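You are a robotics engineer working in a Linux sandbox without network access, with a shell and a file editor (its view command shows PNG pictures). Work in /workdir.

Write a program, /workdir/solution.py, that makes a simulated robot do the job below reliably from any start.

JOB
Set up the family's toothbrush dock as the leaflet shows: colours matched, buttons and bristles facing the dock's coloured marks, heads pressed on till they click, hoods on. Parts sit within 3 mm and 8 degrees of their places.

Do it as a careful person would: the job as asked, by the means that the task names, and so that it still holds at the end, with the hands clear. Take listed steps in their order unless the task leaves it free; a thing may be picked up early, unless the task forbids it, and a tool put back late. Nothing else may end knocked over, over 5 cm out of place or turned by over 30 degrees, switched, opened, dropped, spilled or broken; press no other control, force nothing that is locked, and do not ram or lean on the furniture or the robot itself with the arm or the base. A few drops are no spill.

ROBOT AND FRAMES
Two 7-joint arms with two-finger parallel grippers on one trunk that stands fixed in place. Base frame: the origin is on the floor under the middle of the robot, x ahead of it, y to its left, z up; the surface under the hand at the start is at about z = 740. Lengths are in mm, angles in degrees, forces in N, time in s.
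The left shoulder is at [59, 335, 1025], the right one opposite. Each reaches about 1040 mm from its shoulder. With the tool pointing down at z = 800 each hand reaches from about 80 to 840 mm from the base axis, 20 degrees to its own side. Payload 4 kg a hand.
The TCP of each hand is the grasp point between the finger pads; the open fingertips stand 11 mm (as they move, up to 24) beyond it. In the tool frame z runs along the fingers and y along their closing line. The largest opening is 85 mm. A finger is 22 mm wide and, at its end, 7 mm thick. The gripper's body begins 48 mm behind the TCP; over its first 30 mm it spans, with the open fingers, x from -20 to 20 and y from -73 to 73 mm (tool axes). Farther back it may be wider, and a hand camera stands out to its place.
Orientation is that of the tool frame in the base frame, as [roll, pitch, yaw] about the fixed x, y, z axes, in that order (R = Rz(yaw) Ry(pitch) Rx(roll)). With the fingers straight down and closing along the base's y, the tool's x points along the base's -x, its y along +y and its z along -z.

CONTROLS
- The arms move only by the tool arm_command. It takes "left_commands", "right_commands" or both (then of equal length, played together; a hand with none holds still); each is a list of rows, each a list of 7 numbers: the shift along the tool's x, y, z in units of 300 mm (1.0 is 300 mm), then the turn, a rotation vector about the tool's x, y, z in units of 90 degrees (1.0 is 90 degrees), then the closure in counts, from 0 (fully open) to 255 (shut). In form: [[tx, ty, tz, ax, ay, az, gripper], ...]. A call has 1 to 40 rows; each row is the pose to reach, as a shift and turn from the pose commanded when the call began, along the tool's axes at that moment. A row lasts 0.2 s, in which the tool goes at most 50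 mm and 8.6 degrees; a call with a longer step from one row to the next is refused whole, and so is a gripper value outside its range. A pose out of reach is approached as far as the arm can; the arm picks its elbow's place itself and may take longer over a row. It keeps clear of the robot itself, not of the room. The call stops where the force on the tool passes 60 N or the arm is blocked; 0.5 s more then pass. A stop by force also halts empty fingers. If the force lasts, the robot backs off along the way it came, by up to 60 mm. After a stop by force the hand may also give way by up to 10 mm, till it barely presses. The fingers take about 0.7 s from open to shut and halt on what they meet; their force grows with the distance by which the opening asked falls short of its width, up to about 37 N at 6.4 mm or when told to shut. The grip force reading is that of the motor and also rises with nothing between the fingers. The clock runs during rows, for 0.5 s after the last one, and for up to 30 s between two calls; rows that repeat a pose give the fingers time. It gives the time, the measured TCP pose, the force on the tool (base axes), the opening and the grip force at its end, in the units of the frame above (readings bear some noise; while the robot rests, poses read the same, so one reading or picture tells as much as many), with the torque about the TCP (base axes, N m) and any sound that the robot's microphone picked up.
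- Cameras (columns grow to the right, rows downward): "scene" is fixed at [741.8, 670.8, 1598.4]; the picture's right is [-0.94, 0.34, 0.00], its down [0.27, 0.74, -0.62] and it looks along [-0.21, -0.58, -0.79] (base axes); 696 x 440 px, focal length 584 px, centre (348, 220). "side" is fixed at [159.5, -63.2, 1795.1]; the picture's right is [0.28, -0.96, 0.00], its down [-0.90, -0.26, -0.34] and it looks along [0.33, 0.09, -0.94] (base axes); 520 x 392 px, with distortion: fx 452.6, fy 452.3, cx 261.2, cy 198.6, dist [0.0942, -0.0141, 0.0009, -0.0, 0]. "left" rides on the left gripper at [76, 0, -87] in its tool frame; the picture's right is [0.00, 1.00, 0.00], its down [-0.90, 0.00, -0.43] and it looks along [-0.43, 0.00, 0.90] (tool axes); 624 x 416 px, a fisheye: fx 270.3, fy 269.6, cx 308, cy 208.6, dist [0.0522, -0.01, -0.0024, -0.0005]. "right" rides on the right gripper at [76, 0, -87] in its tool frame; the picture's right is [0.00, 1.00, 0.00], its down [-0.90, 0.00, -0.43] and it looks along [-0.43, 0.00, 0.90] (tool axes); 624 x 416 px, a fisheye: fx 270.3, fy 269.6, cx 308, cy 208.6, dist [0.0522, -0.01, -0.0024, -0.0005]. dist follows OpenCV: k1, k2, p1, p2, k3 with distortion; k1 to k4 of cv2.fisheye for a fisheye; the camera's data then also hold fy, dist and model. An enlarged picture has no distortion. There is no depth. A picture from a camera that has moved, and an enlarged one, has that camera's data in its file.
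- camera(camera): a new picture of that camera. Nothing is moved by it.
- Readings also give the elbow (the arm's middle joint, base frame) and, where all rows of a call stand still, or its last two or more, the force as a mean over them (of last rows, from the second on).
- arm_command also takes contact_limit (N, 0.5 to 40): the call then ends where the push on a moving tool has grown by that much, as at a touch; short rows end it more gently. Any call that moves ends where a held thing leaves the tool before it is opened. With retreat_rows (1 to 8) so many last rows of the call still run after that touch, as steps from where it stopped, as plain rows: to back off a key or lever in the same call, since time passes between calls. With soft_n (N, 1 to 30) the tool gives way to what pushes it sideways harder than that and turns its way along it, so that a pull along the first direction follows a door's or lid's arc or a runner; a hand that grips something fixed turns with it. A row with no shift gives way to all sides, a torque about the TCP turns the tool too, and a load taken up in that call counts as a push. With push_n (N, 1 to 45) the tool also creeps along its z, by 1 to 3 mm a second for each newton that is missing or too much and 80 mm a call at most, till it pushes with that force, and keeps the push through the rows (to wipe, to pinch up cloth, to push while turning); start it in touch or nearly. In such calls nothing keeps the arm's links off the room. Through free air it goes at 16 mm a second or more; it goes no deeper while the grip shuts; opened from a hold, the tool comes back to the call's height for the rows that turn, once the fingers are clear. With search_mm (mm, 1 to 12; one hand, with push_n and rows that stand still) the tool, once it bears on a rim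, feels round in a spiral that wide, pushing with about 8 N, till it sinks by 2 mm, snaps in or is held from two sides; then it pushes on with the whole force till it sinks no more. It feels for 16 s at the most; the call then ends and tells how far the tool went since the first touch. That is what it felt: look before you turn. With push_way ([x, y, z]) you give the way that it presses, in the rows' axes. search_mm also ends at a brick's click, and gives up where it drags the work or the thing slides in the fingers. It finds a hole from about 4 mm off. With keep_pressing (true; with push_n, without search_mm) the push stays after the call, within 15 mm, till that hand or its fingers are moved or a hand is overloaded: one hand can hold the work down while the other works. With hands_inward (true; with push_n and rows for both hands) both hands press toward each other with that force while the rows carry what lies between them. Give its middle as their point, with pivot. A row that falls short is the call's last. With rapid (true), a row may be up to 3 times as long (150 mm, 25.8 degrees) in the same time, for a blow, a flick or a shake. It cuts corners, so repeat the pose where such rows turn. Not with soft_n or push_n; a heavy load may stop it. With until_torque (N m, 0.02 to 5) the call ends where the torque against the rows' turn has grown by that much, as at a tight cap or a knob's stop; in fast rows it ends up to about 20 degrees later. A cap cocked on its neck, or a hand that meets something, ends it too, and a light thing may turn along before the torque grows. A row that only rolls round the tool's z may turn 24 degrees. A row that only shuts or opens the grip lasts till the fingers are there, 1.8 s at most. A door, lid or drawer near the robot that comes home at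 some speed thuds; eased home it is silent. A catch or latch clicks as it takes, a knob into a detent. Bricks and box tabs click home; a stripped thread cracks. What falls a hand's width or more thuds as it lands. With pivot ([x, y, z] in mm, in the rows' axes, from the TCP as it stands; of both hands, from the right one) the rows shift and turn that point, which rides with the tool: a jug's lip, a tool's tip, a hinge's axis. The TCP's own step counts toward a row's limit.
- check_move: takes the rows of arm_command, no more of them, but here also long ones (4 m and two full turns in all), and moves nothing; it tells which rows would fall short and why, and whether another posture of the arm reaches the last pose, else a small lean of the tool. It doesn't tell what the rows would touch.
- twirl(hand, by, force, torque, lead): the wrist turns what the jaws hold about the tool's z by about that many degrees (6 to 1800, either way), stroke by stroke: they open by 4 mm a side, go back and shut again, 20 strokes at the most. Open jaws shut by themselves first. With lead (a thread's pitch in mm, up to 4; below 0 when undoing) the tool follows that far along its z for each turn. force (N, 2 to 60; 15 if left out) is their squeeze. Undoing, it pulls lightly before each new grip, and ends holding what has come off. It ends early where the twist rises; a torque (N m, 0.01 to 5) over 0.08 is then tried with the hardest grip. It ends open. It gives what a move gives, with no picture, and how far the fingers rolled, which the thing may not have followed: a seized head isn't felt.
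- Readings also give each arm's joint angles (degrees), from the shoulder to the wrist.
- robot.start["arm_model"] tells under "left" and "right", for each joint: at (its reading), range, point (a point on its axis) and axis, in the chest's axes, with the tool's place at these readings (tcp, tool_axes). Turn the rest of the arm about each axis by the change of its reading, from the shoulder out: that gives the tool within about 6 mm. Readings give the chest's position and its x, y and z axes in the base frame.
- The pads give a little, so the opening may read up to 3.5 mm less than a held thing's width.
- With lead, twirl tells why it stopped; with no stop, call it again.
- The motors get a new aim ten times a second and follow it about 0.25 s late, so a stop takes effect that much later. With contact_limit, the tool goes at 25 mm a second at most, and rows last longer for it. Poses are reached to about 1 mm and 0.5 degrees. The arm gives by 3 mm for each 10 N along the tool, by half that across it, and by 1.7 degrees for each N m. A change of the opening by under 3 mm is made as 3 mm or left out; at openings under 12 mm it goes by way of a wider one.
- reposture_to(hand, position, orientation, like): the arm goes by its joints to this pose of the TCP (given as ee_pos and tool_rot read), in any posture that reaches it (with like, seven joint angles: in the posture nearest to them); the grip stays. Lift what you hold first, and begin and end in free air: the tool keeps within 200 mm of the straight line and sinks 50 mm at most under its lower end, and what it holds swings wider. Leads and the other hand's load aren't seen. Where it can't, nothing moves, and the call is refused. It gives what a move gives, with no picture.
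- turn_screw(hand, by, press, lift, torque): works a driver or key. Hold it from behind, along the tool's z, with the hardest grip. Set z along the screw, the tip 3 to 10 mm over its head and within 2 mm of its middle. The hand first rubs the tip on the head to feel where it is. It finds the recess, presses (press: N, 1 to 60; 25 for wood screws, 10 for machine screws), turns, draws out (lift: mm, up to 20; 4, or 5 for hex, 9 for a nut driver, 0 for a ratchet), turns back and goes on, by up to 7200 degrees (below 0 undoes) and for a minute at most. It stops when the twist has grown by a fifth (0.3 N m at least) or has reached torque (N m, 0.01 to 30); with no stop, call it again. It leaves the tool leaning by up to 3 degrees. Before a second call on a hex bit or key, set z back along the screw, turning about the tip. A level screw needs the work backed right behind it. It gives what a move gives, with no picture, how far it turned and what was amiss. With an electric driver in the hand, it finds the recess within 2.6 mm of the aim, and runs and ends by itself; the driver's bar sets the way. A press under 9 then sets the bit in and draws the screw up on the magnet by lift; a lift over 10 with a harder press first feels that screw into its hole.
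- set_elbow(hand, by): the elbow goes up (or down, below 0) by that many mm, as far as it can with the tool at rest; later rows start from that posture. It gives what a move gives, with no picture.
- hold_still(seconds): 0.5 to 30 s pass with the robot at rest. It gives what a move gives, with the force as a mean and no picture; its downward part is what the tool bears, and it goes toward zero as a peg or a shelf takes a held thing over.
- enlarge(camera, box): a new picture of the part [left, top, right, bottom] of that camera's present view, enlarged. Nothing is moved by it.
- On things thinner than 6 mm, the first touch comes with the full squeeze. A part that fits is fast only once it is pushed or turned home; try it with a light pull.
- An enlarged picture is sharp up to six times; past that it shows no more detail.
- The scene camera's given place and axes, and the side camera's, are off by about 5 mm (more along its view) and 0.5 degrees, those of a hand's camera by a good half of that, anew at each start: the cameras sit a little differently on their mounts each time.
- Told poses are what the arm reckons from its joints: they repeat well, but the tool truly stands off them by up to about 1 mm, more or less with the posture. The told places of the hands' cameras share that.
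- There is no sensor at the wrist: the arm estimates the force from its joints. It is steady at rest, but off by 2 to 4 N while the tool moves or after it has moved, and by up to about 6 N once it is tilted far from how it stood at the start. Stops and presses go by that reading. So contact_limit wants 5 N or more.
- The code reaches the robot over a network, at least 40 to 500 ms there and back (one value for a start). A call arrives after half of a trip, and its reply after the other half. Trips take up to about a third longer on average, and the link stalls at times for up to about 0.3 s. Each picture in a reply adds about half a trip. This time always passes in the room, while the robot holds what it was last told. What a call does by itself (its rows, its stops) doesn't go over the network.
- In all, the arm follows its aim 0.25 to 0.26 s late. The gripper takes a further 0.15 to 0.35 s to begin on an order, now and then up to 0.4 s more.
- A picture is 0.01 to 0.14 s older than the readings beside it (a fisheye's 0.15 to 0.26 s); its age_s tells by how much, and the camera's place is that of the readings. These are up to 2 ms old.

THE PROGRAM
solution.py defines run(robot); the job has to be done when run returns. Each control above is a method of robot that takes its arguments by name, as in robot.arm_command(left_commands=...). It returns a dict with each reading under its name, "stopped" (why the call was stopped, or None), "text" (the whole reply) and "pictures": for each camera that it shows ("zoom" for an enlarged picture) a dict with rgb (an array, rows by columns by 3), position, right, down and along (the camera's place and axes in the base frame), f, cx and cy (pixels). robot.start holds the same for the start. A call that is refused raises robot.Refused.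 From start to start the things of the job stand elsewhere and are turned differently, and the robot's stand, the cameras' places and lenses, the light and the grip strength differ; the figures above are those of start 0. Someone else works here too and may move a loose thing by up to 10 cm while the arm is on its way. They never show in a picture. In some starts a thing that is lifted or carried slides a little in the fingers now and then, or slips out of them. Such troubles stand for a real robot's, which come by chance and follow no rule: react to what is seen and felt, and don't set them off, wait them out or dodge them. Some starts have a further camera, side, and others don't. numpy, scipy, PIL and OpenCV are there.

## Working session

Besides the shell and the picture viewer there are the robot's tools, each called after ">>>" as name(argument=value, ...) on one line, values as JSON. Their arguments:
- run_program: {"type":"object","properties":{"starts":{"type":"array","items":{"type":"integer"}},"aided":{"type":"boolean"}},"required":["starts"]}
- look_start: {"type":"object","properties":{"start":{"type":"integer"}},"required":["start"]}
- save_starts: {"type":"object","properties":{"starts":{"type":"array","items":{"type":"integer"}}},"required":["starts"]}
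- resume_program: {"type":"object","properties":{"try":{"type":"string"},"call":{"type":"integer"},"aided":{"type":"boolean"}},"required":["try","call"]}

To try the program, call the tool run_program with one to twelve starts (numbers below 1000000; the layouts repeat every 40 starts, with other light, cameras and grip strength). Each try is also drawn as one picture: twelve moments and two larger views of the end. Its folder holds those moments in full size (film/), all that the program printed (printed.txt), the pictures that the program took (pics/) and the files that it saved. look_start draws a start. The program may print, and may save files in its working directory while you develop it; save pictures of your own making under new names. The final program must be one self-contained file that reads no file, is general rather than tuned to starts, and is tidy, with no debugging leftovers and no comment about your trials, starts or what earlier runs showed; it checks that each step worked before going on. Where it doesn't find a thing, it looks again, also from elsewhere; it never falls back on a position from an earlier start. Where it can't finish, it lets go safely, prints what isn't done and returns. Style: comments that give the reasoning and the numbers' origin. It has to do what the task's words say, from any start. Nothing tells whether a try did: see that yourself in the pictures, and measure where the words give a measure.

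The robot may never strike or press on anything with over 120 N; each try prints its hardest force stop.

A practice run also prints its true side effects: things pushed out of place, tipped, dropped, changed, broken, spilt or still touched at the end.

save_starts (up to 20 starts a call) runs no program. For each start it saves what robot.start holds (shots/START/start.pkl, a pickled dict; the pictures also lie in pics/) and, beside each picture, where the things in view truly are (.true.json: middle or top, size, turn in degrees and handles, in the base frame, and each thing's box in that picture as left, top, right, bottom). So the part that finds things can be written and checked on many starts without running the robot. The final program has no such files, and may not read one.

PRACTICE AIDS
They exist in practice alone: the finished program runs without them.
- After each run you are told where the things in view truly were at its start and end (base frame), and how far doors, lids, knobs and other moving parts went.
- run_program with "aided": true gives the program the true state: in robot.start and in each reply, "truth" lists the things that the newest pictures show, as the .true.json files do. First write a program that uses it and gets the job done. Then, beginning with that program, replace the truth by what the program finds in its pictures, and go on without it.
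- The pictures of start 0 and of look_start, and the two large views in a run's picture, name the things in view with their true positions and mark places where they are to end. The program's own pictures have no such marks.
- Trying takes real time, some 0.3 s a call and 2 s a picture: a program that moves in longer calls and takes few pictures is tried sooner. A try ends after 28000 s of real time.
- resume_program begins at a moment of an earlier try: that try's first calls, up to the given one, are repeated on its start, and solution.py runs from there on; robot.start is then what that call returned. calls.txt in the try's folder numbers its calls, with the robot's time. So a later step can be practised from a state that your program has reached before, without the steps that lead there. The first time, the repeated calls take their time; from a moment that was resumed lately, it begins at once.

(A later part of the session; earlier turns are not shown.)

```bash
cd /workdir && cat dev/src/20_vision.py dev/src/30_survey.py
```

```text
# ---------------------------------------------------------------------------------------------
# Pictures, and fitting a shape's outline to their edges
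# ---------------------------------------------------------------------------------------------

# A paint's tint is (log red/green, log blue/green) less the table's, which takes out both the
# exposure and the camera's colour cast.
TINTS = {"white": (0.19, -0.22), "wood": (0.37, -0.52), "purple": (0.33, 0.18), "teal": (-0.6, -0.2),
         "pink": (0.6, -0.04), "yellow": (0.35, -0.95), "red": (1.15, -0.15)}


def tint_of(rgb):
    light = np.log(np.asarray(rgb, np.float32) + 4)
    return np.stack([light[..., 0] - light[..., 1], light[..., 2] - light[..., 1]], axis=-1)


def sample(image, pixels):
    """The image at any array of (column, row) places; 0 outside it."""
    flat = np.float32(pixels).reshape(-1, 2)
    padded = np.vstack([flat, np.zeros((-len(flat) % 1024, 2), np.float32)]).reshape(-1, 1024, 2)
    values = cv2.remap(image, padded, None, cv2.INTER_LINEAR).reshape((-1,) + image.shape[2:])
    return values[:len(flat)].reshape(np.shape(pixels)[:-1] + image.shape[2:])


def told_pose(picture):
    axes = np.array([picture["right"], picture["down"], picture["along"]]).T
    return pose(picture["position"], Rotation.from_matrix(axes).as_matrix())


class Eye:
    """What is learnt about one hand camera in the course of the job."""

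    def __init__(self):
        self.mount = np.eye(4)  # the true camera in the frame of the told one
        self.table_tint = np.zeros(2)


class View:
    """One picture. `blockers` are (shape, pose) pairs that may hide things: the fingers, say."""

    def __init__(self, picture, eye, blockers=()):
        self.rgb, self.eye, self.blockers = np.asarray(picture["rgb"]), eye, list(blockers)
        self.told = told_pose(picture)
        self.focal = np.array([picture["f"], picture.get("fy", picture["f"])])
        self.centre = np.array([picture["cx"], picture["cy"]]) - 0.5
        self.bend = picture["dist"] if picture.get("model") == "fisheye" else None
        self.memo = {}

    @property
    def pose(self):
        return self.told @ self.eye.mount

    def screened(self, blockers):
        """The same picture with more things that hide parts of it."""
        view = copy.copy(self)
        view.blockers = self.blockers + blockers
        view.memo = {key: value for key, value in self.memo.items() if key != "open"}
        return view

    def pixels(self, points, camera=None):
        seen = apply(inverse(self.pose if camera is None else camera), points)
        if self.bend is None:
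            return seen[..., :2] / np.maximum(seen[..., 2:], 1.0) * self.focal + self.centre
        off = np.maximum(np.linalg.norm(seen[..., :2], axis=-1, keepdims=True), 1e-9)
        angle = np.minimum(np.arctan2(off, seen[..., 2:]), 1.6)
        bent = angle * np.polyval([*self.bend[::-1], 1.0], angle ** 2)
        return seen[..., :2] / off * bent * self.focal + self.centre

    def covers(self, pixels, border=3):
        return ((pixels > border) & (pixels < np.array(self.rgb.shape[1::-1]) - 1 - border)).all(-1)

    def scale(self, point):
        """Pixels to the millimetre at that point."""
        return self.focal[0] / np.linalg.norm(point - self.pose[:3, 3])

    def hidden(self, points, blockers=()):
        result = np.zeros(len(points), bool)
        for shape, T in [*self.blockers, *blockers]:
            back = inverse(T)
            eye, local = apply(back, self.pose[:3, 3]), apply(back, points)
            for piece in solids(shape):
                result |= piece.entry(eye, local, 0.5) < 1
        return result

    def paint_at(self, paint, points, blockers):
        """How much of that paint shows at the points; None if over half of them are out of sight."""
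        pixels = self.pixels(points)
        seen = (sample(self.open_pixels(), pixels) > 0.99) & ~self.hidden(points, blockers)
        return sample(self.likeness(paint), pixels[seen]).mean() if seen.mean() > 0.5 else None

    def smooth(self, blur):
        return cv2.GaussianBlur(np.float32(self.rgb), (0, 0), blur)

    def slopes(self, blur):
        """Gradients across and down of each channel, in units of the picture's own grain."""
        key = "slopes", round(blur * 2)
        if key not in self.memo:
            image = np.sqrt(self.smooth(key[1] / 2) + 20)  # evens out light and shade
            both = [cv2.Sobel(image, cv2.CV_32F, *way) / 8 for way in ((1, 0), (0, 1))]
            grain = np.median(np.linalg.norm(np.dstack(both)[::4, ::4], axis=2)) + 0.02 / blur
            self.memo[key] = [g / grain for g in both]
        return self.memo[key]

    def likeness(self, paint):
        """How much each pixel looks like that paint, or like the "table", from 0 to 1."""
        if paint not in self.memo:
            image = self.smooth(np.clip(self.focal[0] / 700, 0.6, 2.5))
            tint = tint_of(image) - np.float32(self.eye.table_tint)
            if paint == "table":
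                like = np.exp(-0.5 * (tint ** 2).sum(-1) / 0.1 ** 2)
            else:
                # Blur mixes a small thing with the table, so any tint on the way to the paint counts.
                full = np.linalg.norm(TINTS[paint])
                along = np.maximum(tint @ np.float32(unit(np.array(TINTS[paint]))), 0)
                aside = ((tint ** 2).sum(-1) - along ** 2) / (0.035 + 0.18 * along) ** 2
                like = np.interp(along / full, (0.15, 0.6, 1.5, 2.1), (0, 1, 1, 0)) * np.exp(-0.5 * aside)
            self.memo[paint] = np.float32(like * np.clip(image.max(-1) / 15 - 1, 0, 1))  # black has no tint
        return self.memo[paint]

    def shade(self):
        """Log brightness in green against the surroundings."""
        if "shade" not in self.memo:
            green = np.ascontiguousarray(self.rgb[..., 1])
            self.memo["shade"] = np.log((green + np.float32(4)) / (cv2.medianBlur(green, 61) + np.float32(4)))
        return self.memo["shade"]

    def open_pixels(self):
        """1 where the picture shows the room, 0 on the fingers and at a fisheye's dim rim."""
        if "open" not in self.memo:
            mask = np.zeros(self.rgb.shape[:2], np.uint8)
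            radius = 1.1 * self.focal[0] if self.bend is not None else 2000
            cv2.circle(mask, np.int32(self.centre), int(radius), 1, -1)
            for shape, T in self.blockers:
                for piece in solids(shape):
                    corners = np.int32(np.clip(self.pixels(apply(T, piece.skin)), -3000, 3000))
                    cv2.fillConvexPoly(mask, cv2.convexHull(corners), 0)
            self.memo["open"] = np.float32(cv2.erode(mask, np.ones((9, 9), np.uint8)))
        return self.memo["open"]


class Outline:
    """The points of a shape's outline that a view shows, with their outward normals there."""

    def __init__(self, shape, T, view, blockers=(), count=260):
        seen_from = inverse(view.pose) @ T
        eye = inverse(seen_from)[:3, 3]
        loops = []
        for piece in shape:
            corners = apply(seen_from, piece.corners)
            shows = piece.facing is None or piece.facing @ unit(eye - piece.corners.mean(0)) > 0.12
            if shows and corners[:, 2].min() > 5:
                flat = np.float32(corners[:, :2] / corners[:, 2:])
                order = cv2.convexHull(flat, returnPoints=False)[:, 0]
                order = np.append(order, order[0])
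                run = np.append(0, np.cumsum(np.linalg.norm(np.diff(flat[order], axis=0), axis=1)))
                loops.append((piece, piece.corners[order], run))
        length = min(sum(run[-1] for *_, run in loops), 2000 / view.focal[0])  # what a picture holds
        spacing = max(length / count, 1.5 / view.focal[0])
        points, ways, paints = [np.zeros((0, 3))], [np.zeros((0, 3))], []
        for piece, corners, run in loops:
            at = np.arange(spacing / 2, run[-1], spacing)
            side = np.searchsorted(run, at) - 1
            way = corners[side + 1] - corners[side]
            on = corners[side] + way * ((at - run[side]) / np.diff(run)[side])[:, None]
            keep = np.ones(len(on), bool)
            for other in solids(shape)[piece.facing is not None:]:  # marks lie on the first piece
                if other is not piece:
                    # Where pieces of one paint overlap there is no edge, whichever is in front.
                    limit = np.inf if other.paint == piece.paint else 0.999
                    keep &= other.entry(eye, on, -0.05) >= limit
            points.append(on[keep])
            ways.append(unit(way[keep]))
            paints += [piece.paint] * keep.sum()
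        points, ways = np.vstack(points), np.vstack(ways)
        pixels = view.pixels(apply(T, points))
        along = unit(view.pixels(apply(T, points + 0.1 * ways)) - pixels)
        keep = view.covers(pixels) & ~view.hidden(apply(T, points), blockers)
        self.points, self.pixels = points[keep], pixels[keep]
        self.normals = np.stack([along[keep, 1], -along[keep, 0]], axis=1)
        self.paints = np.array(paints, object)[keep]
        self.scale = view.scale(apply(T, self.points.mean(0)) if keep.any() else T[:3, 3])
        self.pitch = spacing * view.focal[0] / self.scale  # mm from one point to the next

    def edges(self, view, reach):
        """For each point: how far out (pixels) the best edge within `reach` lies, and its merit."""
        steps = np.linspace(-reach, reach, 25)
        places = self.pixels[:, None] + steps[:, None] * self.normals[:, None]
        dx, dy = (sample(g, places) for g in view.slopes(np.clip(reach / 6, 1, 4)))
        nx, ny = self.normals[:, 0, None, None], self.normals[:, 1, None, None]
        across, along = (np.linalg.norm(g, axis=2) for g in (dx * nx + dy * ny, dy * nx - dx * ny))
        before, here, after = across[:, :-2], across[:, 1:-1], across[:, 2:]
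        strength = np.maximum(here - 1.5 * along[:, 1:-1] - 1, 0) * (here > before) * (here >= after)
        merit = strength / (strength + 3)
        best = np.argmax(np.sqrt(strength) * merit * np.exp(-(steps[1:-1] / reach) ** 2), axis=1)
        a, b, c, merit = (v[np.arange(len(best)), best] for v in (before, here, after, merit))
        between_steps = np.clip(0.5 * (c - a) / np.maximum(2 * b - a - c, 1e-6), -0.5, 0.5)
        return steps[best + 1] + between_steps * (steps[1] - steps[0]), merit

    def scores(self, view, shifts, coarse):
        """The merit of this outline for each row of pixel shifts, from edges and from paint."""
        places = self.pixels + shifts
        blur = np.clip(0.7 * coarse * self.scale, 1, 6)
        dx, dy = (sample(g, places) for g in view.slopes(blur))
        nx, ny = self.normals[:, :1], self.normals[:, 1:]
        across, along = (np.linalg.norm(g, axis=2) for g in (dx * nx + dy * ny, dy * nx - dx * ny))
        strength = np.maximum(across - 1.5 * along - 1, 0)
        total = strength / (strength + 8)
        for paint in set(self.paints) & set(TINTS):
            mine = self.paints == paint
            step = self.normals[mine] * 1.5 * blur
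            inner, outer = (sample(view.likeness(paint), places[:, mine] + s) for s in (-step, step))
            total[:, mine] += 0.5 * (inner - outer)
        return total.sum(axis=1)


def nudge(change):
    return pose(change[:3], spin(change[3:]))


def search(shape, guesses, views, reach, blockers=(), plane=np.eye(3)[:2]):
    """The best of the guessed poses, each shifted by up to `reach` along the rows of `plane`."""
    step = max(reach / 20, 0.4)
    grid = np.array(list(itertools.product(np.arange(-reach, reach + step / 2, step), repeat=len(plane))))
    best_score, best = -np.inf, None
    for T in guesses:
        score = -1e-6 * np.abs(grid).sum(axis=1)  # where nothing shows, the guess stands
        for view in views:
            line = Outline(shape, T, view, blockers, count=120)
            if len(line.points):
                points = apply(T, line.points)
                rates = np.array([view.pixels(points + way) - line.pixels for way in plane])
                merits = line.scores(view, np.einsum("ga,anp->gnp", grid, rates), step)
                score += line.pitch * (merits - 0.15 * len(points))  # 0.15 a point comes by chance
        if score.max() > best_score:
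            best_score, best = score.max(), shifted(T, grid[score.argmax()] @ plane)
    return best


class Fit(collections.namedtuple("Fit", "pose support length")):
    """`support` is the share of the outline's visible `length` that lies on edges."""

    @property
    def evidence(self):
        """For comparing poses that show more or less of a thing. A wrong pose has a support near 0.4."""
        return self.length * (self.support - 0.4)


def likeliest(fits):
    return max(fits, key=lambda result: result.evidence)


def fit(shape, guess, views, spread, blockers=(), start=None, frame=None, eye=None, reach=2.0):
    """Draws the shape's outline onto the edges that the views show.

    The pose is expected within `spread` (three shifts, three turns) of `guess`, along and about the
    axes of `frame`. With `eye`, that camera's mount is fitted as well.
    """
    frame = guess if frame is None else frame
    local = inverse(frame) @ guess
    spread = np.array([*spread, *([2.0] * 3 + [0.4] * 3 if eye else [])], float)
    change = np.zeros(len(spread))
    if start is not None:
        first = inverse(frame) @ start @ inverse(local)
        change[:6] = [*first[:3, 3], *spin_vector(first[:3, :3])]

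    def placed(values):
        if eye:
            eye.mount = nudge(values[6:])
        return frame @ nudge(values[:6]) @ local

    for band in reach, 0.7 * reach, 0.5 * reach, 0.8, 0.6, 0.5:
        rates, misses, weights, limits, length = [], [], [], [], 0.0
        for view in views:
            line = Outline(shape, placed(change), view, blockers)
            if len(line.points) < 12:
                continue
            window = max(band * line.scale, 2.5)
            miss, merit = line.edges(view, window)
            moves = [view.pixels(apply(placed(change + 0.01 * way), line.points)) - line.pixels
                     for way in np.eye(len(change))]
            rates.append(np.einsum("knp,np->nk", np.array(moves), line.normals) / 0.01)
            misses.append(miss)
            # Neighbouring points err alike, so a view counts as 25 readings good to 0.1 mm.
            weights.append(merit * 25 / len(miss) / max(0.1 * line.scale, 0.4) ** 2)
            limits.append(np.stack([np.full(len(miss), window), merit], axis=1))
            length += line.pitch * len(miss)
        if not rates:
            return Fit(placed(change), 0.0, 0.0)
        rates, misses, weights = np.vstack(rates), np.hstack(misses), np.hstack(weights)
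        window, merit = np.vstack(limits).T
        step = np.zeros(len(change))
        for tight in 1.5, 1.0, 0.7, 0.6:
            trust = weights * np.maximum(1 - ((misses - rates @ step) / (tight * window)) ** 2, 0) ** 2
            step = np.linalg.solve(rates.T @ (rates * trust[:, None]) + np.diag(spread ** -2),
                                   rates.T @ (trust * misses) - change / spread ** 2)
        change += step
    return Fit(placed(change), np.mean((np.abs(misses - rates @ step) < 0.6 * window) & (merit > 0.4)), length)


def panel_yaw(colour, T, view, blockers):
    """The yaw of the handle at T from its white panel, or None if the view doesn't show it."""
    turns = np.arange(0, 360, 3.0)
    outward = np.array([spin([0, 0, a]) @ FRONT for a in turns])

    def painted(heights):
        points = apply(T, 13.7 * outward[:, None] + np.outer(heights, UP)).reshape(-1, 3)
        like = sample(view.likeness(colour), view.pixels(points))
        return np.where(view.hidden(points, blockers), 0.5, like).reshape(len(turns), -1).mean(axis=1)

    # A highlight runs the whole length of the body, while the panel has paint above and below it.
    bare = painted([55, 60, 65, 115, 119]) - painted([73, 79, 84, 90, 94, 107])
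    towards = unit((apply(inverse(T), view.pose[:3, 3]) * (1, 1, 0)))
    score = ndimage.uniform_filter1d(bare * (outward @ towards > 0.2), 13, mode="wrap")  # 39 degrees wide
    return turns[score.argmax()] if score.max() > 0.35 else None


def looks_hollow(view, middle):
    """Whether the hood round this upright pose has its open end up."""
    inside, rim = (sample(view.smooth(1), view.pixels(apply(middle, grid_of(range(-5, 6, 2), ys, [14])))).sum(-1)
                   for ys in (range(-6, 7, 2), (-9, 9)))
    # Its inside is a fifth as bright as its rim; a shadow on a flat top leaves two thirds.
    return np.percentile(inside, 25) < 0.45 * np.median(rim)


def carve(views, paint, place, reach):
    """The largest lump of points near a place that have that paint in every view that shows them."""
    line = np.arange(-reach, reach, 2.0)
    points = np.stack(np.meshgrid(place[0] + line, place[1] + line, np.arange(TABLE_Z + 1, place[2] + 45, 2)), -1)
    shown, painted = (np.array([sample(image_of(view), view.pixels(points)) > least for view in views])
                      for image_of, least in ((View.open_pixels, 0.99), (lambda view: view.likeness(paint), 0.35)))
    labels, count = ndimage.label((shown.sum(axis=0) > 1) & (painted | ~shown).all(axis=0))
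    return points[labels == (np.bincount(labels[labels > 0]).argmax() if count else -1)]

# ---------------------------------------------------------------------------------------------
# Finding things: wide pictures are laid onto level planes over the table. What really lies in a
# plane falls on the same cells from every viewpoint, and the median over the views keeps it.
# ---------------------------------------------------------------------------------------------

CELL = 3.0
GRID = np.stack(np.meshgrid(np.arange(200, 1200, CELL), np.arange(-750, 750, CELL), indexing="ij"), axis=-1)


def footprint(T, half_x, half_y):
    """The cells within a rectangle that is centred on pose T."""
    local = (GRID - T[:2, 3]) @ T[:2, :2]
    return (np.abs(local[..., 0]) < half_x) & (np.abs(local[..., 1]) < half_y)


def near(T, radius):
    return np.linalg.norm(GRID - T[:2, 3], axis=-1) < radius


def stencil(reach, yaw=0.0):
    """Local x and y of the cells round a point, for a thing turned by `yaw`."""
    line = np.arange(-(reach // CELL), reach // CELL + 1) * CELL
    local = np.stack(np.meshgrid(line, line, indexing="ij"), axis=-1) @ spin([0, 0, yaw])[:2, :2]
    return local[..., 0], local[..., 1]


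def mean_over(chart, cells):
    return cv2.filter2D(chart, -1, np.float32(cells / cells.sum()), borderType=cv2.BORDER_CONSTANT)


def peaks(score, count, apart, least):
    """Up to `count` places of the highest scores, as upright poses on the table."""
    score, found = score.copy(), []
    while len(found) < count and score.max() > least:
        found.append(upright([*GRID[np.unravel_index(score.argmax(), score.shape)], TABLE_Z]))
        score[near(found[-1], apart)] = -1
    return found


def best_turn(score_at, turns, least):
    """The pose of the highest score over all places and turns; None if it is under `least`."""
    best = None
    for yaw in turns:
        score = score_at(yaw)
        if score.max() > least:
            least, best = score.max(), peaks(score, 1, 0, least)[0] @ upright((0, 0, 0), yaw)
    return best


class Survey:
    def __init__(self, views, floor=TABLE_Z):
        """`floor` is the height that the planes count from, for all cells or for each."""
        self.views, self.planes, self.charts = list(views), {}, {}
        self.floor = np.broadcast_to(floor, GRID.shape[:2])
        stack = self.layers(lambda view: view.likeness("table"), 0)
        self.bare = np.float32(np.nan_to_num(stack).max(axis=0))  # some view shows the table there

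    def layers(self, image_of, height):
        """Each view's image on the plane at that height over the table; nan where it shows none."""
        if height not in self.planes:
            points = np.dstack([GRID, self.floor + height])
            self.planes[height] = [np.float32(view.pixels(points)) for view in self.views]
        return np.array([np.where(sample(view.open_pixels(), at) > 0.99, sample(image_of(view), at), np.nan)
                         for view, at in zip(self.views, self.planes[height])])

    def median(self, image_of, height):
        stack = np.sort(self.layers(image_of, height), axis=0)
        count = np.isfinite(stack).sum(axis=0, keepdims=True)
        middle = [np.take_along_axis(stack, i, 0)[0] for i in (np.maximum(count - 1, 0) // 2, count // 2)]
        return np.float32(np.nan_to_num(np.mean(middle, axis=0)))

    def paint(self, paint, height):
        """Pink and red differ in little but lightness, so they are charted together."""
        names = ("pink", "red") if paint in ("pink", "red") else (paint,)
        if (names, height) not in self.charts:
            self.charts[names, height] = self.median(
                lambda view: np.max([view.likeness(name) for name in names], axis=0), height)
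        return self.charts[names, height]

    def lightness(self, T, height):
        weight = self.paint("red", height) * near(T, 12) + 1e-9
        return np.sum(weight * self.median(View.shade, height)) / weight.sum()

    def table(self):
        """The cells within the table's outline."""
        _, labels = cv2.connectedComponents(np.uint8(ndimage.binary_opening(self.bare > 0.5, iterations=3)))
        largest = np.bincount(labels[labels > 0]).argmax()
        outline = cv2.convexHull(cv2.findNonZero(np.uint8(labels == largest)))
        return cv2.fillConvexPoly(np.zeros(labels.shape, np.uint8), outline, 1) > 0

    def slab(self, paint, height, half_x, half_y):
        """A rectangle of that paint with table all round it; its yaw is known but for a half turn."""
        chart = self.paint(paint, height)

        def score_at(yaw):
            x, y = stencil(half_x + 30, yaw)
            out = np.maximum(np.abs(x) - half_x, np.abs(y) - half_y)
            return mean_over(chart, out < 0) * (1 - mean_over(chart, (out > 3) & (out < 18))) \
                * mean_over(self.bare, (out > 10) & (out < 28))

        return best_turn(score_at, np.arange(0, 180, 2.0), 0.25)

    def leaflet(self):
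        """The one patch of that size where no view shows the table, with table before and beside it."""

        def score_at(yaw):
            x, y = stencil(290, yaw)
            under = (np.abs(x) < 212) & (y > 0) & (y < 110)
            before = (np.abs(x) < 212) & (y < 0) & (y > -25)
            beside = (np.abs(x) > 216) & (np.abs(x) < 245) & (y > -25) & (y < 60)
            return (1 - mean_over(self.bare, under)) ** 2 * mean_over(self.bare, before) \
                * mean_over(self.bare, beside)

        return best_turn(score_at, np.arange(-150, -29, 2.0), 0.3)  # it faces the robot

    def posts(self, paint, count, free):
        """Standing handles: the paint shows at every height over one spot."""
        charts = [self.paint(paint, height) for height in (20, 50, 80, 112)]
        chart, r = np.float32(np.mean(charts, axis=0)), np.hypot(*stencil(30))
        score = mean_over(chart, r < 12) - 0.7 * mean_over(chart, (r > 15) & (r < 27))
        return peaks(score * free, count, 35, 0.2)

    def spots(self, paint, height, radius, count, free):
        """Small things: a patch of the paint with none round it."""
        chart, r = self.paint(paint, height), np.hypot(*stencil(radius + 14))
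        score = mean_over(chart, r < radius) - mean_over(chart, (r > radius + 5) & (r < radius + 11))
        return peaks(score * free, count, 2.5 * radius, 0.1)

    def patches(self, paint, height, free):
        """Things that lie any way round: the middle and the area of each patch of that paint."""
        if paint in TINTS:
            chart = self.paint(paint, height)
        else:  # a thing with the table's tint shows by its lights and shades
            chart = self.median(lambda view: np.minimum(3 * np.abs(view.shade()), 1), height)
        labels, count = ndimage.label((ndimage.gaussian_filter(chart, 1) > 0.25) & free)
        return [(np.average(GRID[cells], 0, chart[cells] + 1e-6), chart[cells].sum() * CELL ** 2)
                for cells in (labels == label + 1 for label in range(count))]

    def cups(self, count, free):
        """The beaker has the table's tint, but its rim is light round a dark inside."""
        shade, r = self.median(View.shade, 80), np.hypot(*stencil(45))
        shade = np.clip(shade, -0.6, 0.25)
        score = mean_over(shade, np.abs(r - 26.5) < 2.2) - mean_over(shade, r < 22)
        return peaks(score * mean_over(self.paint("table", 80), r < 34) * free, count, 50, 0.06)
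```

```bash
cd /workdir && cat dev/src/40_arm.py
```

```text
# ---------------------------------------------------------------------------------------------
# One arm with its gripper and camera
# ---------------------------------------------------------------------------------------------

UPPER_ARM, FOREARM, WRIST_TO_TCP = 421.0, 314.6, 309.5  # from robot.start["arm_model"]
CAMERA = pose((76, 0, -87), spin([0, -25.45, 0]) @ spin([0, 0, 90]))  # in the tool frame
PARK = np.array([400.0, 480.0, 1030.0])  # the left hand's; the right one's is its mirror image


class Setback(Exception):
    """A step didn't work out; the job looks at things again and tries anew."""


def beyond(value, limit, scale):
    return (max(value - limit, 0) / scale) ** 2


def attitude(T):
    """The azimuth and tilt that tool_axes takes, for a tool that closes about level."""
    azimuth = np.degrees(np.arctan2(T[0, 1], -T[1, 1]))
    return azimuth, np.degrees(np.arctan2(T[:3, 2] @ spin([0, 0, azimuth])[:, 0], -T[2, 2]))


class Arm:
    def __init__(self, robot, side):
        self.robot, self.side, self.sign = robot, side, 1 if side == "left" else -1
        self.shoulder = np.array([60, 330 * self.sign, robot.start["chest position"][2]])
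        self.park = pose(PARK * (1, self.sign, 1), tool_axes(0, 0))
        self.eye = Eye()
        self.lens = View(robot.start["pictures"][side], self.eye)
        # The told camera and the told tool differ by a slowly changing shift of about 1 mm. All
        # poses here go by the camera, since it does the measuring.
        self.shift = np.zeros(3)
        self.read(robot.start)
        self.shift = (self.lens.told @ inverse(CAMERA))[:3, 3] - self.pose[:3, 3]
        self.commanded = self.reading
        self.asked_opening = self.opening
        self.load = self.held = None  # the thing in the fingers, and its pose in the tool frame
        self.shunned = []  # poses that proved out of reach or otherwise bad

    def read(self, reply):
        axes = Rotation.from_euler("xyz", reply[self.side + "_tool_rot"], degrees=True).as_matrix()
        self.reading = pose(reply[self.side + "_ee_pos"], axes)
        self.opening = reply[self.side + "_grip_width"]
        self.joints = np.array(reply[self.side + "_joint angles"])
        self.force = np.array(reply[self.side + "_wrist_force"])

    @property
    def pose(self):
        return shifted(self.reading, self.shift)

    @property
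    def aim(self):
        """The pose last commanded, from which the next rows count."""
        return shifted(self.commanded, self.shift)

    def wrist(self, T):
        return T[:3, 3] - WRIST_TO_TCP * T[:3, 2] - self.shoulder

    def strain(self, T):
        """0 for an easy pose, growing as joints near their ends, inf out of reach (elbow up)."""
        wrist = self.wrist(T)
        span = np.linalg.norm(wrist)
        other_arm = np.linspace(self.shoulder[:2], PARK[:2] * (1, self.sign), 4) * (1, -1)  # when parked
        room = min(np.linalg.norm(p[:2] - other_arm, axis=1).min() for p in (T[:3, 3], wrist + self.shoulder))
        if not 290 < span < 725 or room < 240 or wrist[0] < 60:
            return np.inf
        if any(np.abs(T[:3, 3] - S[:3, 3]).max() < 20 and gap(T, S)[1] < 12 for S in self.shunned):
            return np.inf
        out = wrist / span
        normal = unit(np.cross(UP, out))
        along = (UPPER_ARM ** 2 - FOREARM ** 2 + span ** 2) / (2 * span)
        elbow = along * out + np.sqrt(UPPER_ARM ** 2 - along ** 2) * np.cross(out, normal)
        forearm = (wrist - elbow) / FOREARM
        hinge = unit(np.cross(forearm, T[:3, 2]))
        rise, twist, bend, roll = np.degrees(np.arccos(np.clip(
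            [elbow @ np.cross(normal, UP) / UPPER_ARM, hinge @ normal, forearm @ T[:3, 2], -hinge @ T[:3, 1]],
            -1, 1)))
        if bend > 114 or twist > 130 or roll > 168:  # the wrist's joints end at 117 and 175
            return np.inf
        return (beyond(span, 640, 40) + beyond(380, span, 45) + beyond(bend, 98, 8) + beyond(35, bend, 12)
                + beyond(twist, 70, 25) + beyond(roll, 115, 25) + beyond(rise, 80, 12) + beyond(330, room, 60))

    def rows(self, poses, opening):
        closure = int(round(np.interp(opening, (0, 18.5, 52, 85), (255, 200, 100, 0))))  # as measured
        rows, turn = [], np.zeros(3)
        for T in poses:
            step = inverse(self.aim) @ T
            short = spin_vector(step[:3, :3])
            # Past a half turn the same rotation vector has to go on growing, not flip over.
            turn = min(short, short - 360 * unit(short), key=lambda v, last=turn: np.linalg.norm(v - last))
            rows.append([*(step[:3, 3] / 300).tolist(), *(turn / 90).tolist(), closure])
        return {self.side + "_commands": rows}

    def can_follow(self, path):
        keep = np.unique(np.linspace(0, len(path) - 1, 40).round().astype(int))
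        try:
            reply = self.robot.check_move(**self.rows([path[i] for i in keep], self.asked_opening))
        except self.robot.Refused:
            return False
        return "fall short" not in reply["text"]

    def move(self, path, step=45.0, rest=2, **options):
        """Goes through the poses. Returns the last reply, whose "stopped" tells of an early end."""
        poses = [self.aim]
        for T in path:
            start, (distance, angle) = poses[-1], gap(poses[-1], T)
            count = int(max(distance / step, angle / 6.5)) + 1
            poses += [between(start, T, (i + 1) / count) for i in range(count)]
        poses = poses[1:] + poses[-1:] * rest
        while poses:
            # Rotation vectors wrap at a half turn, so one call stays well short of that.
            count = len(list(itertools.takewhile(lambda T: gap(self.aim, T)[1] < 120, poses[:40])))
            part, poses = poses[:count], poses[count:]
            before = self.aim
            reply = self.robot.arm_command(**self.rows(part, self.asked_opening), **options)
            self.read(reply)
            distance, angle = gap(part[-1], self.pose)
            if options and distance > 1.2 and not reply["stopped"]:
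                trust = 0.0  # the tool is held back by what it presses on, and the command stands
            elif reply["stopped"] or distance > 2.5 or angle > 1.5 or gap(before, part[-1])[0] > 150:
                trust = 1.0
            else:
                trust = 0.35  # the tool lands some 0.3 mm off its aim, anew each time
            self.commanded = shifted(between(part[-1], self.pose, trust), -self.shift)
            if reply["stopped"] or (poses and (distance > 25 or angle > 8)):
                break
        return reply

    def go(self, path, step=45.0):
        """A move through free air, which has to arrive."""
        reply = self.move(path, step)
        if not reply["stopped"] and 3 < gap(self.pose, path[-1])[0] < 25:  # the arm may lag, or its aim have drifted
            reply = self.move(path[-1:], step)
        self.check_load()
        distance, angle = gap(self.pose, path[-1])
        if reply["stopped"] or distance > 4 or angle > 2.5:
            self.shunned.append(path[-1])
            raise Setback(f"the {self.side} hand didn't get where it was sent")

    def feel(self, path, limit=7.0, step=3.0):
        """A slow move that ends at a touch. The force reading wanders by 4 N, hence the limit."""
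        reply = self.move(path, step=step, rest=1, contact_limit=limit)
        self.ease()
        return reply

    def press(self, force):
        """Pushes down, harder step by step, till there is a click. Returns whether there was one."""
        start, unloaded = self.pose, self.force[2]
        for _ in range(14):
            missing = force - (self.force[2] - unloaded)
            drift = self.pose[:3, 3] - start[:3, 3]
            if missing < 0 or drift[2] < -16:  # nothing has further than that to go
                break
            # The arm pushes with up to 3.3 N for each mm. It yields sideways too, which is steered out.
            step = -drift * (1, 1, 0) - np.clip(missing / 3.3, 2, 6) * UP
            reply = self.move([shifted(self.aim, step)], step=4, rest=1, contact_limit=28)
            if reply["stopped"] or reply.get("heard"):
                break
        self.ease()
        return bool(reply.get("heard"))

    def ease(self):
        """Takes the push off, so that the tool doesn't lunge when it comes free."""
        if gap(self.pose, self.aim)[0] > 1.2:
            self.move([self.pose], step=12)

    def grip(self, opening):
        self.asked_opening = float(np.clip(opening, 0, 85))
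        self.move([], rest=4)

    def raise_elbow(self):
        """The elbow drifts aside from move to move, and then the wrist's joints run out sooner."""
        if abs(self.joints[2]) > 25:
            with contextlib.suppress(self.robot.Refused):
                self.read(self.robot.set_elbow(hand=self.side, by=200))
                self.commanded = self.reading

    def check_load(self):
        """The fingers are asked to shut further than their load lets them, so a loss shows."""
        if self.load and self.opening < self.load.gripped_at - 2.5:
            thing, self.load = self.load, None
            thing.lose(self.pose @ self.held)
            raise Setback(f"the {thing} slipped out of the fingers")

    def view_of(self, picture):
        tool = told_pose(picture) @ inverse(CAMERA)
        self.shift += 0.4 * (tool[:3, 3] - self.pose[:3, 3])
        return View(picture, self.eye, [(finger_shape(self.opening) + HAND_BODY[:1], tool)])

    def look(self):
        return self.view_of(self.robot.camera(camera=self.side)["pictures"][self.side])

    def zoom(self, points, border):
        """An enlarged picture that shows the points with `border` mm round them."""
        camera = self.pose @ CAMERA @ self.eye.mount
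        pixels = self.lens.pixels(np.reshape(points, (-1, 3)), camera)
        nearest = np.linalg.norm(np.reshape(points, (-1, 3)) - camera[:3, 3], axis=1).min()
        size = np.array(self.lens.rgb.shape[1::-1])
        half = np.clip(np.ptp(pixels, axis=0).max() / 2 + border * self.lens.focal[0] / nearest, 40, 170)
        middle = np.clip((pixels.min(axis=0) + pixels.max(axis=0)) / 2, half, size - half)
        box = [int(v) for v in (*(middle - half), *(middle + half))]
        return self.view_of(self.robot.enlarge(camera=self.side, box=box)["pictures"]["zoom"])
```

```bash
cd /workdir && cat dev/src/50_plan.py
```

```text
# ---------------------------------------------------------------------------------------------
# The things, the room they make up, and planning in it
# ---------------------------------------------------------------------------------------------

# grip_z:   height of the grip on the part; the pads reach at most `grip_depth` lower. That keeps
#           them off a handle's button and, with a ring, off the table.
# faces:    (azimuth of the hand, y of the grip's middle, width) for a part that isn't round.
# width:    of a round part. squeeze: how far the asked opening falls short of the width.
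# period:   the turn about its axis after which it fits the same; 0 if any turn does.
# twist:    how far it may be seen turned from its seat. Later steps turn a handle by up to 4 degrees.
# seat:     its foot when in place, from the socket's middle at table height.
# entry:    how far above its seat it first meets what takes it.
# binds:    from this height above its seat on it is well in, and may grip what takes it.
# rests:    the ways other than upright in which it can lie, as the direction that is then down.
# patch:    length and width of the patch of paint that it shows when it lies.
Kind = collections.namedtuple(
    "Kind", "name height grip_z grip_depth faces width squeeze period twist seat entry binds rests patch")
BEAKERS = Kind("beaker", 80, 75, 13, None, 55.5, 4, 0, 0, (0, 0, 22), 12, 6, ((1, 0, -0.054),), (65, 50))
HANDLES = Kind("handle", 169, 117, 11, None, 26.5, 9, 360, 3, (0, 0, 9), 25, 18, ((1, 0, 0),), (124, 26))
RINGS = Kind("collar ring", 8, 6, 4.3, None, 17.2, 5, 0, 0, (0, 0, 148.8), 29, 5.5, ((1, 0, 0),), (15, 12))
HEADS = Kind("head", 74, 63, 9, ((90, 0.3, 12), (270, 0.3, 12), (0, -4.7, 15.2), (180, -4.7, 15.2)),
             None, 9, 360, 4, (0, 0, 158), 20, 15,
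             ((0, 1, 0.07), (0, -1, -0.1), (1, -0.15, 0.015), (-1, -0.15, 0.015)), (74, 10))
HOODS = Kind("hood", 28, 17, 10, ((90, 0, 17.5), (270, 0, 17.5), (0, 0, 20.5), (180, 0, 20.5)),
             None, 4.5, 180, 5, (0, -4.8, 207), 25, 18, ((1, 0, 0), (0, 1, 0), (0, 0, 1)), (24, 19))
STEPS = (BEAKERS, HANDLES, RINGS, HEADS, HOODS)
TILTS = (-38, -30, -15, 0, 10, 20, 30, 38, 46, 54, 62)  # beyond these the hand's body meets the table
AZIMUTHS = np.arange(0, 360, 15.0)


def shape_of(kind, colour):
    if kind in (HANDLES, RINGS):
        return (handle_shape if kind is HANDLES else ring_shape)(colour)
    return {BEAKERS: BEAKER, HEADS: HEAD, HOODS: HOOD}[kind]


def surface(shape, spacing):
    """Points all over a shape, about `spacing` apart."""
    points = np.vstack([piece.surface(spacing) for piece in solids(shape)])
    return points[np.unique((points / (0.6 * spacing)).round(), axis=0, return_index=True)[1]]


@functools.lru_cache(None)
def hand_points(opening):
    fingers = finger_shape(opening)
    corners = [piece.corners for piece in fingers]
    return np.vstack([*corners, surface(fingers[:4], 4), surface(fingers[4:], 7), surface(HAND_BODY, 11)])


class Body:
    """Something that stands in the room. When it is lost, its pose is where it was last seen."""

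    def __init__(self, name, shape, T):
        self.name, self.shape, self.pose, self.lost, self.reliefs = name, shape, T, False, {}
        self.paint = shape[0].paint
        self.corners = np.vstack([piece.corners for piece in shape])

    def __str__(self):
        return self.name

    def points(self):
        return surface(self.shape, 6)

    def relief(self, margin):
        """The cells that it covers when grown by `margin`, and the height of its top there."""
        key = margin, self.pose.tobytes()
        if key not in self.reliefs:
            corners = apply(self.pose, self.corners)[:, :2]
            cells = np.nonzero(((GRID > corners.min(0) - 2 * margin) & (GRID < corners.max(0) + 2 * margin)).all(-1))
            sky = self.pose[:3, 3] + 1e5 * UP
            floor = np.column_stack([GRID[cells], np.full(len(cells[0]), TABLE_Z)])
            back = inverse(self.pose)
            share = np.min([piece.entry(apply(back, sky), apply(back, floor), margin)
                            for piece in solids(self.shape)], axis=0)
            self.reliefs[key] = cells, sky[2] + share * (TABLE_Z - sky[2])
        return self.reliefs[key]

    def whereabouts(self, margin):
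        """Like `relief`, for a thing that may have been moved by 100 mm."""
        half_x, half_y, height = self.corners.max(axis=0)
        foot = TABLE_Z if self.lost else self.pose[2, 3]
        place = upright(self.pose[:3, 3], yaw_of(self.pose))
        return footprint(place, half_x + 100 + margin, half_y + 100 + margin), foot + height + margin

    def bears(self, other):
        """Whether that thing stands over this one's footprint."""
        return (np.abs(apply(inverse(self.pose), other.pose[:3, 3])[:2]) < self.corners[:, :2].max(0)).all()


class Part(Body):
    def __init__(self, kind, colour, T):
        super().__init__(f"{colour} {kind.name}" if colour else kind.name, shape_of(kind, colour), T)
        self.kind, self.colour = kind, colour
        self.socket = None  # its x on the dock once it is in place
        self.checked = False  # it has been seen to sit there
        self.needs_press = False
        self.yaw_known = kind is not HANDLES
        self.gripped_at = None

    def lose(self, last_seen):
        self.lost, self.socket, self.pose = True, None, last_seen
        self.yaw_known = self.kind is not HANDLES

    @property
    def middle(self):
        return apply(self.pose, self.kind.height / 2 * UP)

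    @property
    def standing(self):
        return lean_of(self.pose) < 30

    @property
    def lying(self):
        return 30 <= lean_of(self.pose) < 150

    @property
    def heading(self):
        return bearing_of(self.pose[:, 2 if self.lying else 0])

    def rested(self, axes, place):
        """Its pose when it is turned like that and rests with its middle over `place`."""
        middle = axes[:, 2] * self.kind.height / 2
        return pose(place - (*middle[:2], (self.corners @ axes[2]).min()), axes)

    def faces(self):
        faces = self.kind.faces or [(azimuth, 0, self.kind.width) for azimuth in AZIMUTHS]
        if self.lying:  # the fingers close level and across its length
            _, middle, width = faces[0 if abs(self.pose[2, 0]) < 0.7 else 2]
            return [(0, middle, width), (180, middle, width)]
        return faces

    def grip_point(self, face):
        """Where it is gripped, in its own frame. Upside down, that is as far from its other end."""
        z = self.kind.grip_z if lean_of(self.pose) < 150 else self.kind.height - self.kind.grip_z
        return np.array([0, face[1], z])

    def grasp(self, face, tilt):
        """The tool pose that takes the part by this face."""
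        point = apply(self.pose, self.grip_point(face))
        # The grip's point lies `depth` over the pads' lowest corner and as far within them as can be.
        depth = min(self.kind.grip_depth, point[2] - apply(self.pose, self.corners)[:, 2].min() - 1.7)
        sine, cosine = np.sin(np.radians(abs(tilt))), np.cos(np.radians(tilt))
        from_side = min(11, 0.5 * depth / max(sine, 1e-6))
        from_tip = (depth - from_side * sine) / cosine
        on_pad = np.sign(tilt) * (from_side - 11), 0, fingertip_z(face[2]) - from_tip
        axes = tool_axes(self.heading + face[0], tilt)
        return pose(point - axes @ on_pad, axes)


def cells_of(points):
    cells = ((points[..., :2] - GRID[0, 0]) / CELL).round().astype(int)
    return tuple(np.clip(cells, 0, np.array(GRID.shape[:2]) - 1).T)


def clearances(ground, T, points):
    world = apply(T, points)
    return world[:, 2] - ground[cells_of(world)]


def lift(ground, T, points):
    """How far a thing at T has to rise for its points to clear the ground."""
    return -clearances(ground, T, points).min()


def upright_tilt(held):
    """The tilt of the tool at which a part that it holds like that stands upright."""
    return np.degrees(np.arctan2(held[0, 2], -held[2, 2]))


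def usable(tilt):
    return TILTS[0] - 4 < tilt < TILTS[-1] + 4


class Plan(collections.namedtuple("Plan", "cost arm part face tilt opening held goal")):
    """A way to take a part: `held` is its pose in the tool frame, `goal` the pose that it is brought to."""

    @property
    def tool(self):
        return self.part.grasp(self.face, self.tilt)


def cheapest_first(plans):
    return sorted((plan for plan in plans if plan.cost < np.inf), key=lambda plan: plan.cost)


class Room:
    """Heights over the table's cells. Nothing overhangs, so from a free pose the way up is free."""

    def __init__(self):
        self.bodies = []
        self.table = np.ones(GRID.shape[:2], bool)
        self.walls = ~self.table
        self.uncharted = 270.0  # till the table has been surveyed, the leaflet's height counts all over

    def set_table(self, table):
        """Walls may stand close round the table, except on the robot's side."""
        self.table, self.uncharted = table, 0.0
        self.walls = ~ndimage.binary_dilation(table, iterations=int(45 / CELL))
        self.walls &= (GRID[..., 0] > 500) | (np.abs(GRID[..., 1]) > 600)

    def ground(self, margin, without=(), floor=0.8):
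        chart = np.where(self.walls, 3000.0, TABLE_Z + floor + self.uncharted)
        lost = [body for body in self.bodies if body.lost]
        for body in self.bodies:
            if body not in without:
                adrift = body.lost or any(other.bears(body) for other in lost if not isinstance(other, Part))
                cells, top = body.whereabouts(margin) if adrift else body.relief(margin)
                chart[cells] = np.maximum(chart[cells], top)
        return chart

    def route(self, arm, start, end, points, margin=22, without=(), low=False):
        """Up, across and down. The wrist swings about the shoulder, so it stays within reach, and
        the hand turns the way that its last joint allows. A `low` route climbs only near its end."""
        ground = self.ground(margin, without, floor=min(margin, 12))
        ends = []
        for T in start, end:
            wrist, (azimuth, tilt) = arm.wrist(T), attitude(T)
            ends.append([bearing_of(wrist), np.hypot(*wrist[:2]), wrap(azimuth - bearing_of(wrist)), tilt, T[2, 3]])
        if gap(start, arm.pose)[0] < 5:
            ends[0][2] = wrap(ends[0][2] + arm.sign * arm.joints[6]) - arm.sign * arm.joints[6]
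        change = np.abs(np.subtract(*ends))
        count = int(max(gap(start, end)[0] / 20, change[0] / 2.5, change[2:4].max() / 5)) + 2
        path = []
        for bearing, radius, roll, tilt, z in np.linspace(*ends, count):
            axes = tool_axes(bearing + roll, tilt)
            place = arm.shoulder + radius * spin([0, 0, bearing])[:, 0] + WRIST_TO_TCP * axes[:, 2]
            path.append(pose((*place[:2], min(z, start[2, 3]) if low else z), axes))
        need = np.array([T[2, 3] + max(lift(ground, T, points), 0) for T in path])
        leaving = np.logical_and.accumulate(need > 1300)[:-1].sum()  # a start too near a wall has to be left
        need[:leaving] = start[2, 3]
        need[-1] = max(need[-1], end[2, 3])
        if need.max() > 1300:
            arm.shunned.append(end)
            raise Setback("no way round the walls")
        apart = np.abs(np.subtract.outer(np.arange(count), np.arange(count)))
        heights = (need - 20 * np.maximum(apart - 1, 0)).max(axis=1)  # an even ramp over each obstacle
        path = [shifted(T, (z - T[2, 3]) * UP) for T, z in zip(path, heights)]
        # Rows may be twice as long as these samples. A repeated pose keeps a corner from being cut.
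        return path[:1] + path[:-1:2] + path[-1:] * 2 + [end]

    def pose_costs(self, without):
        """A function that prices a tool pose by the arm's strain and the hand's clearance."""
        grounds = [(self.ground(margin, without), price) for margin, price in ((12, 1), (6, 4), (2.5, np.inf))]
        memo = {}

        def cost(arm, T, opening, rise):
            key = arm.side, round(opening), T.round(2).tobytes()
            if key not in memo:
                total = 0.5 * (arm.strain(T) + arm.strain(shifted(T, rise * UP)))
                for ground, price in grounds:
                    if total == np.inf or lift(ground, T, hand_points(round(opening))) <= 0:
                        break
                    total += price
                memo[key] = total
            return memo[key]

        return cost

    def picks(self, arms, part, cost=None):
        """Every way to take the part, as plans without a goal."""
        cost, found = cost or self.pose_costs([part]), []
        for arm, face, tilt in itertools.product(arms, part.faces(), TILTS):
            tool = part.grasp(face, tilt)
            # A tilt of 20 lets the camera look nearly down on the part and still see its foot.
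            liking = ((tilt - (10 if part.kind is RINGS else 20)) / 25) ** 2 + (face[1] < -1)
            total, opening = min((cost(arm, tool, face[2] + spare, 70) + price, face[2] + spare)
                                 for spare, price in ((16, 0), (9, 1.5)))
            found.append(Plan(total + liking, arm, part, face, tilt, opening, inverse(tool) @ part.pose, None))
        return cheapest_first(found)

    @staticmethod
    def plans(picks, goal, period, cost):
        """The ways to go on from these picks to `goal`, turned by any multiple of `period`."""
        goals = turned(goal, np.arange(0, 360, period or 15.0))
        return cheapest_first(
            pick._replace(goal=T, cost=pick.cost + cost(pick.arm, T @ inverse(pick.held), pick.face[2] + 9,
                                                        pick.part.kind.entry + 25))
            for pick in picks for T in goals)

    def elbow_room(self, without):
        """How far each cell is from the next thing and from the table's edge, up to 90 mm."""
        free = self.table & (self.ground(2.5, without) < TABLE_Z + 2)
        return np.minimum(ndimage.distance_transform_edt(free) * CELL, 90)

    def free_spots(self, part, wishes=tuple(itertools.product((470, 600), (-200, 0, 200)))):
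        """Places on the table with room all round, near the wished ones (those that both hands reach)."""
        room = self.elbow_room([part])
        return [T[:3, 3] for wish in wishes
                for T in peaks((room > 30) * (room + 200 - 0.2 * np.linalg.norm(GRID - wish, axis=-1)), 1, 0, 0)]

    def layings(self, picks, spots, leans=(0,)):
        """The ways to go on from these picks to a spot on the table, with the part at one of the leans."""
        found = []
        for part in {pick.part for pick in picks}:
            cost, ground = self.pose_costs([part]), self.ground(12, [part])
            for pick, lean in itertools.product((pick for pick in picks if pick.part is part), leans):
                tilt = wrap(upright_tilt(pick.held) + lean)
                for spot, azimuth in itertools.product(spots, AZIMUTHS) if usable(tilt) else ():
                    goal = part.rested(tool_axes(azimuth, tilt) @ pick.held[:3, :3], spot)
                    # A small part that was turned over may leave the pads lower than itself; it is
                    # then let go that far above the table.
                    tool = goal @ inverse(pick.held)
                    drop = max(TABLE_Z + 1 - apply(tool, hand_points(round(pick.face[2]))[:32])[:, 2].min(), 0)
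                    if drop < 13 and lift(ground, shifted(goal, UP), part.corners) <= 0:
                        price = pick.cost + drop / 5 + cost(pick.arm, shifted(tool, drop * UP), pick.face[2] + 9, 50)
                        found.append(pick._replace(cost=price, goal=shifted(goal, drop * UP)))
        return cheapest_first(found)

    def relays(self, arms, part, leans, onward):
        """Ways to set the part down at one of the leans so that a second grip can go on with it.
        `onward` gives the ways that go on from a list of picks."""
        stand_in, first = copy.copy(part), {}
        for plan in self.layings(self.picks(arms, part)[:40], self.free_spots(part), leans):
            stand_in.pose = plan.goal
            turn = round(stand_in.heading / 30) if part.kind.period or stand_in.lying else 0
            first.setdefault((*stand_in.middle[:2].round(), turn), plan)
        there, found = self.pose_costs([part]), []
        for plan in list(first.values())[:48]:
            stand_in.pose = plan.goal
            found += [plan._replace(cost=plan.cost + then.cost) for then in onward(self.picks(arms, stand_in, there))[:1]]
        return cheapest_first(found)

    def rightings(self, arms, part):
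        """Yields the ways to stand a fallen part up, then the ways to lay it so that it can be."""
        yield self.layings(self.picks(arms, part), self.free_spots(part, [part.middle[:2]]) + self.free_spots(part))
        yield self.relays(arms, part, (-90, 90), lambda picks: [pick for pick in picks if usable(upright_tilt(pick.held))])

    def pinches(self, arms, points, without):
        """Ways to get the pads round some of these points, as (price, arm, pose, width), the best first."""
        cost, ground, found = self.pose_costs(without), self.ground(2.5, without, floor=1.5), []
        points = points[points[:, 2] > points[:, 2].max() - 70]  # the fingers are no longer than that
        middle = points.mean(axis=0)
        along = (points - middle) @ np.linalg.svd(points - middle, full_matrices=False)[2][0]
        for out in np.unique(np.linspace(along.min(), along.max(), 7)[1:-1] * (np.ptp(along) > 50)):
            spot = points[np.abs(along - out) < 15].mean(axis=0)
            local = [(points - spot) @ spin([0, 0, azimuth]) for azimuth in AZIMUTHS]
            spans = np.array([np.percentile(p[np.abs(p[:, 0]) < 11, 1], (0, 100)) for p in local])
            widths = np.ptp(spans, axis=1)
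            # Where the width is least, the pads lie flat on the part and it won't be squeezed out.
            square = widths < np.minimum(np.minimum(np.roll(widths, 1), np.roll(widths, -1)) + 0.5, 75)
            for i, tilt, aside in itertools.product(np.nonzero(square)[0], TILTS, (-7, 0, 7)):
                axes, opening = tool_axes(AZIMUTHS[i], tilt), widths[i] + 9
                T = pose(spot - axes @ (aside, -spans[i].mean(), fingertip_z(widths[i]) - 8), axes)
                T = shifted(T, max(lift(ground, T, hand_points(round(opening))) + 0.1, 0) * UP)
                x, _, z = apply(inverse(T), spot)
                short = z - fingertip_z(widths[i])
                if short < 2 and abs(x) < 9:
                    price = abs(out) / 12 + abs(x) / 5 + beyond(short, -4, 3) + (tilt / 40) ** 2
                    found += [(price + cost(arm, T, opening, 50), arm, T, widths[i]) for arm in arms]
        return sorted((way for way in found if way[0] < np.inf), key=lambda way: way[0])

    def vantages(self, arm, points, cameras, attitudes=None):
        """Free tool poses whose camera shows the points, as (price, pose), the best first.
        `cameras` are (price, place) pairs."""
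        ground, hand = self.ground(22, floor=22), hand_points(85)
        found, now = [], attitude(arm.pose)[0]
        for azimuth, tilt in attitudes or itertools.product(AZIMUTHS, (0, 15, 30, 45)):
            axes = tool_axes(azimuth, tilt)
            for price, camera in cameras:
                T = pose(camera - axes @ CAMERA[:3, 3], axes)
                seen = apply(inverse(T @ CAMERA), points)
                across, down = (seen[:, :2] / np.maximum(seen[:, 2:], 1)).T
                # The fingertips stand at 0.2 below the picture's middle.
                if np.abs(across).max() < 0.7 and down.min() > -0.7 and down.max() < 0.17:
                    found.append((price + arm.strain(T) + abs(wrap(azimuth - now)) / 120, T))
        found.sort(key=lambda entry: entry[0])
        return ((cost, T) for cost, T in found if cost < np.inf and lift(ground, T, hand) <= 0)
```

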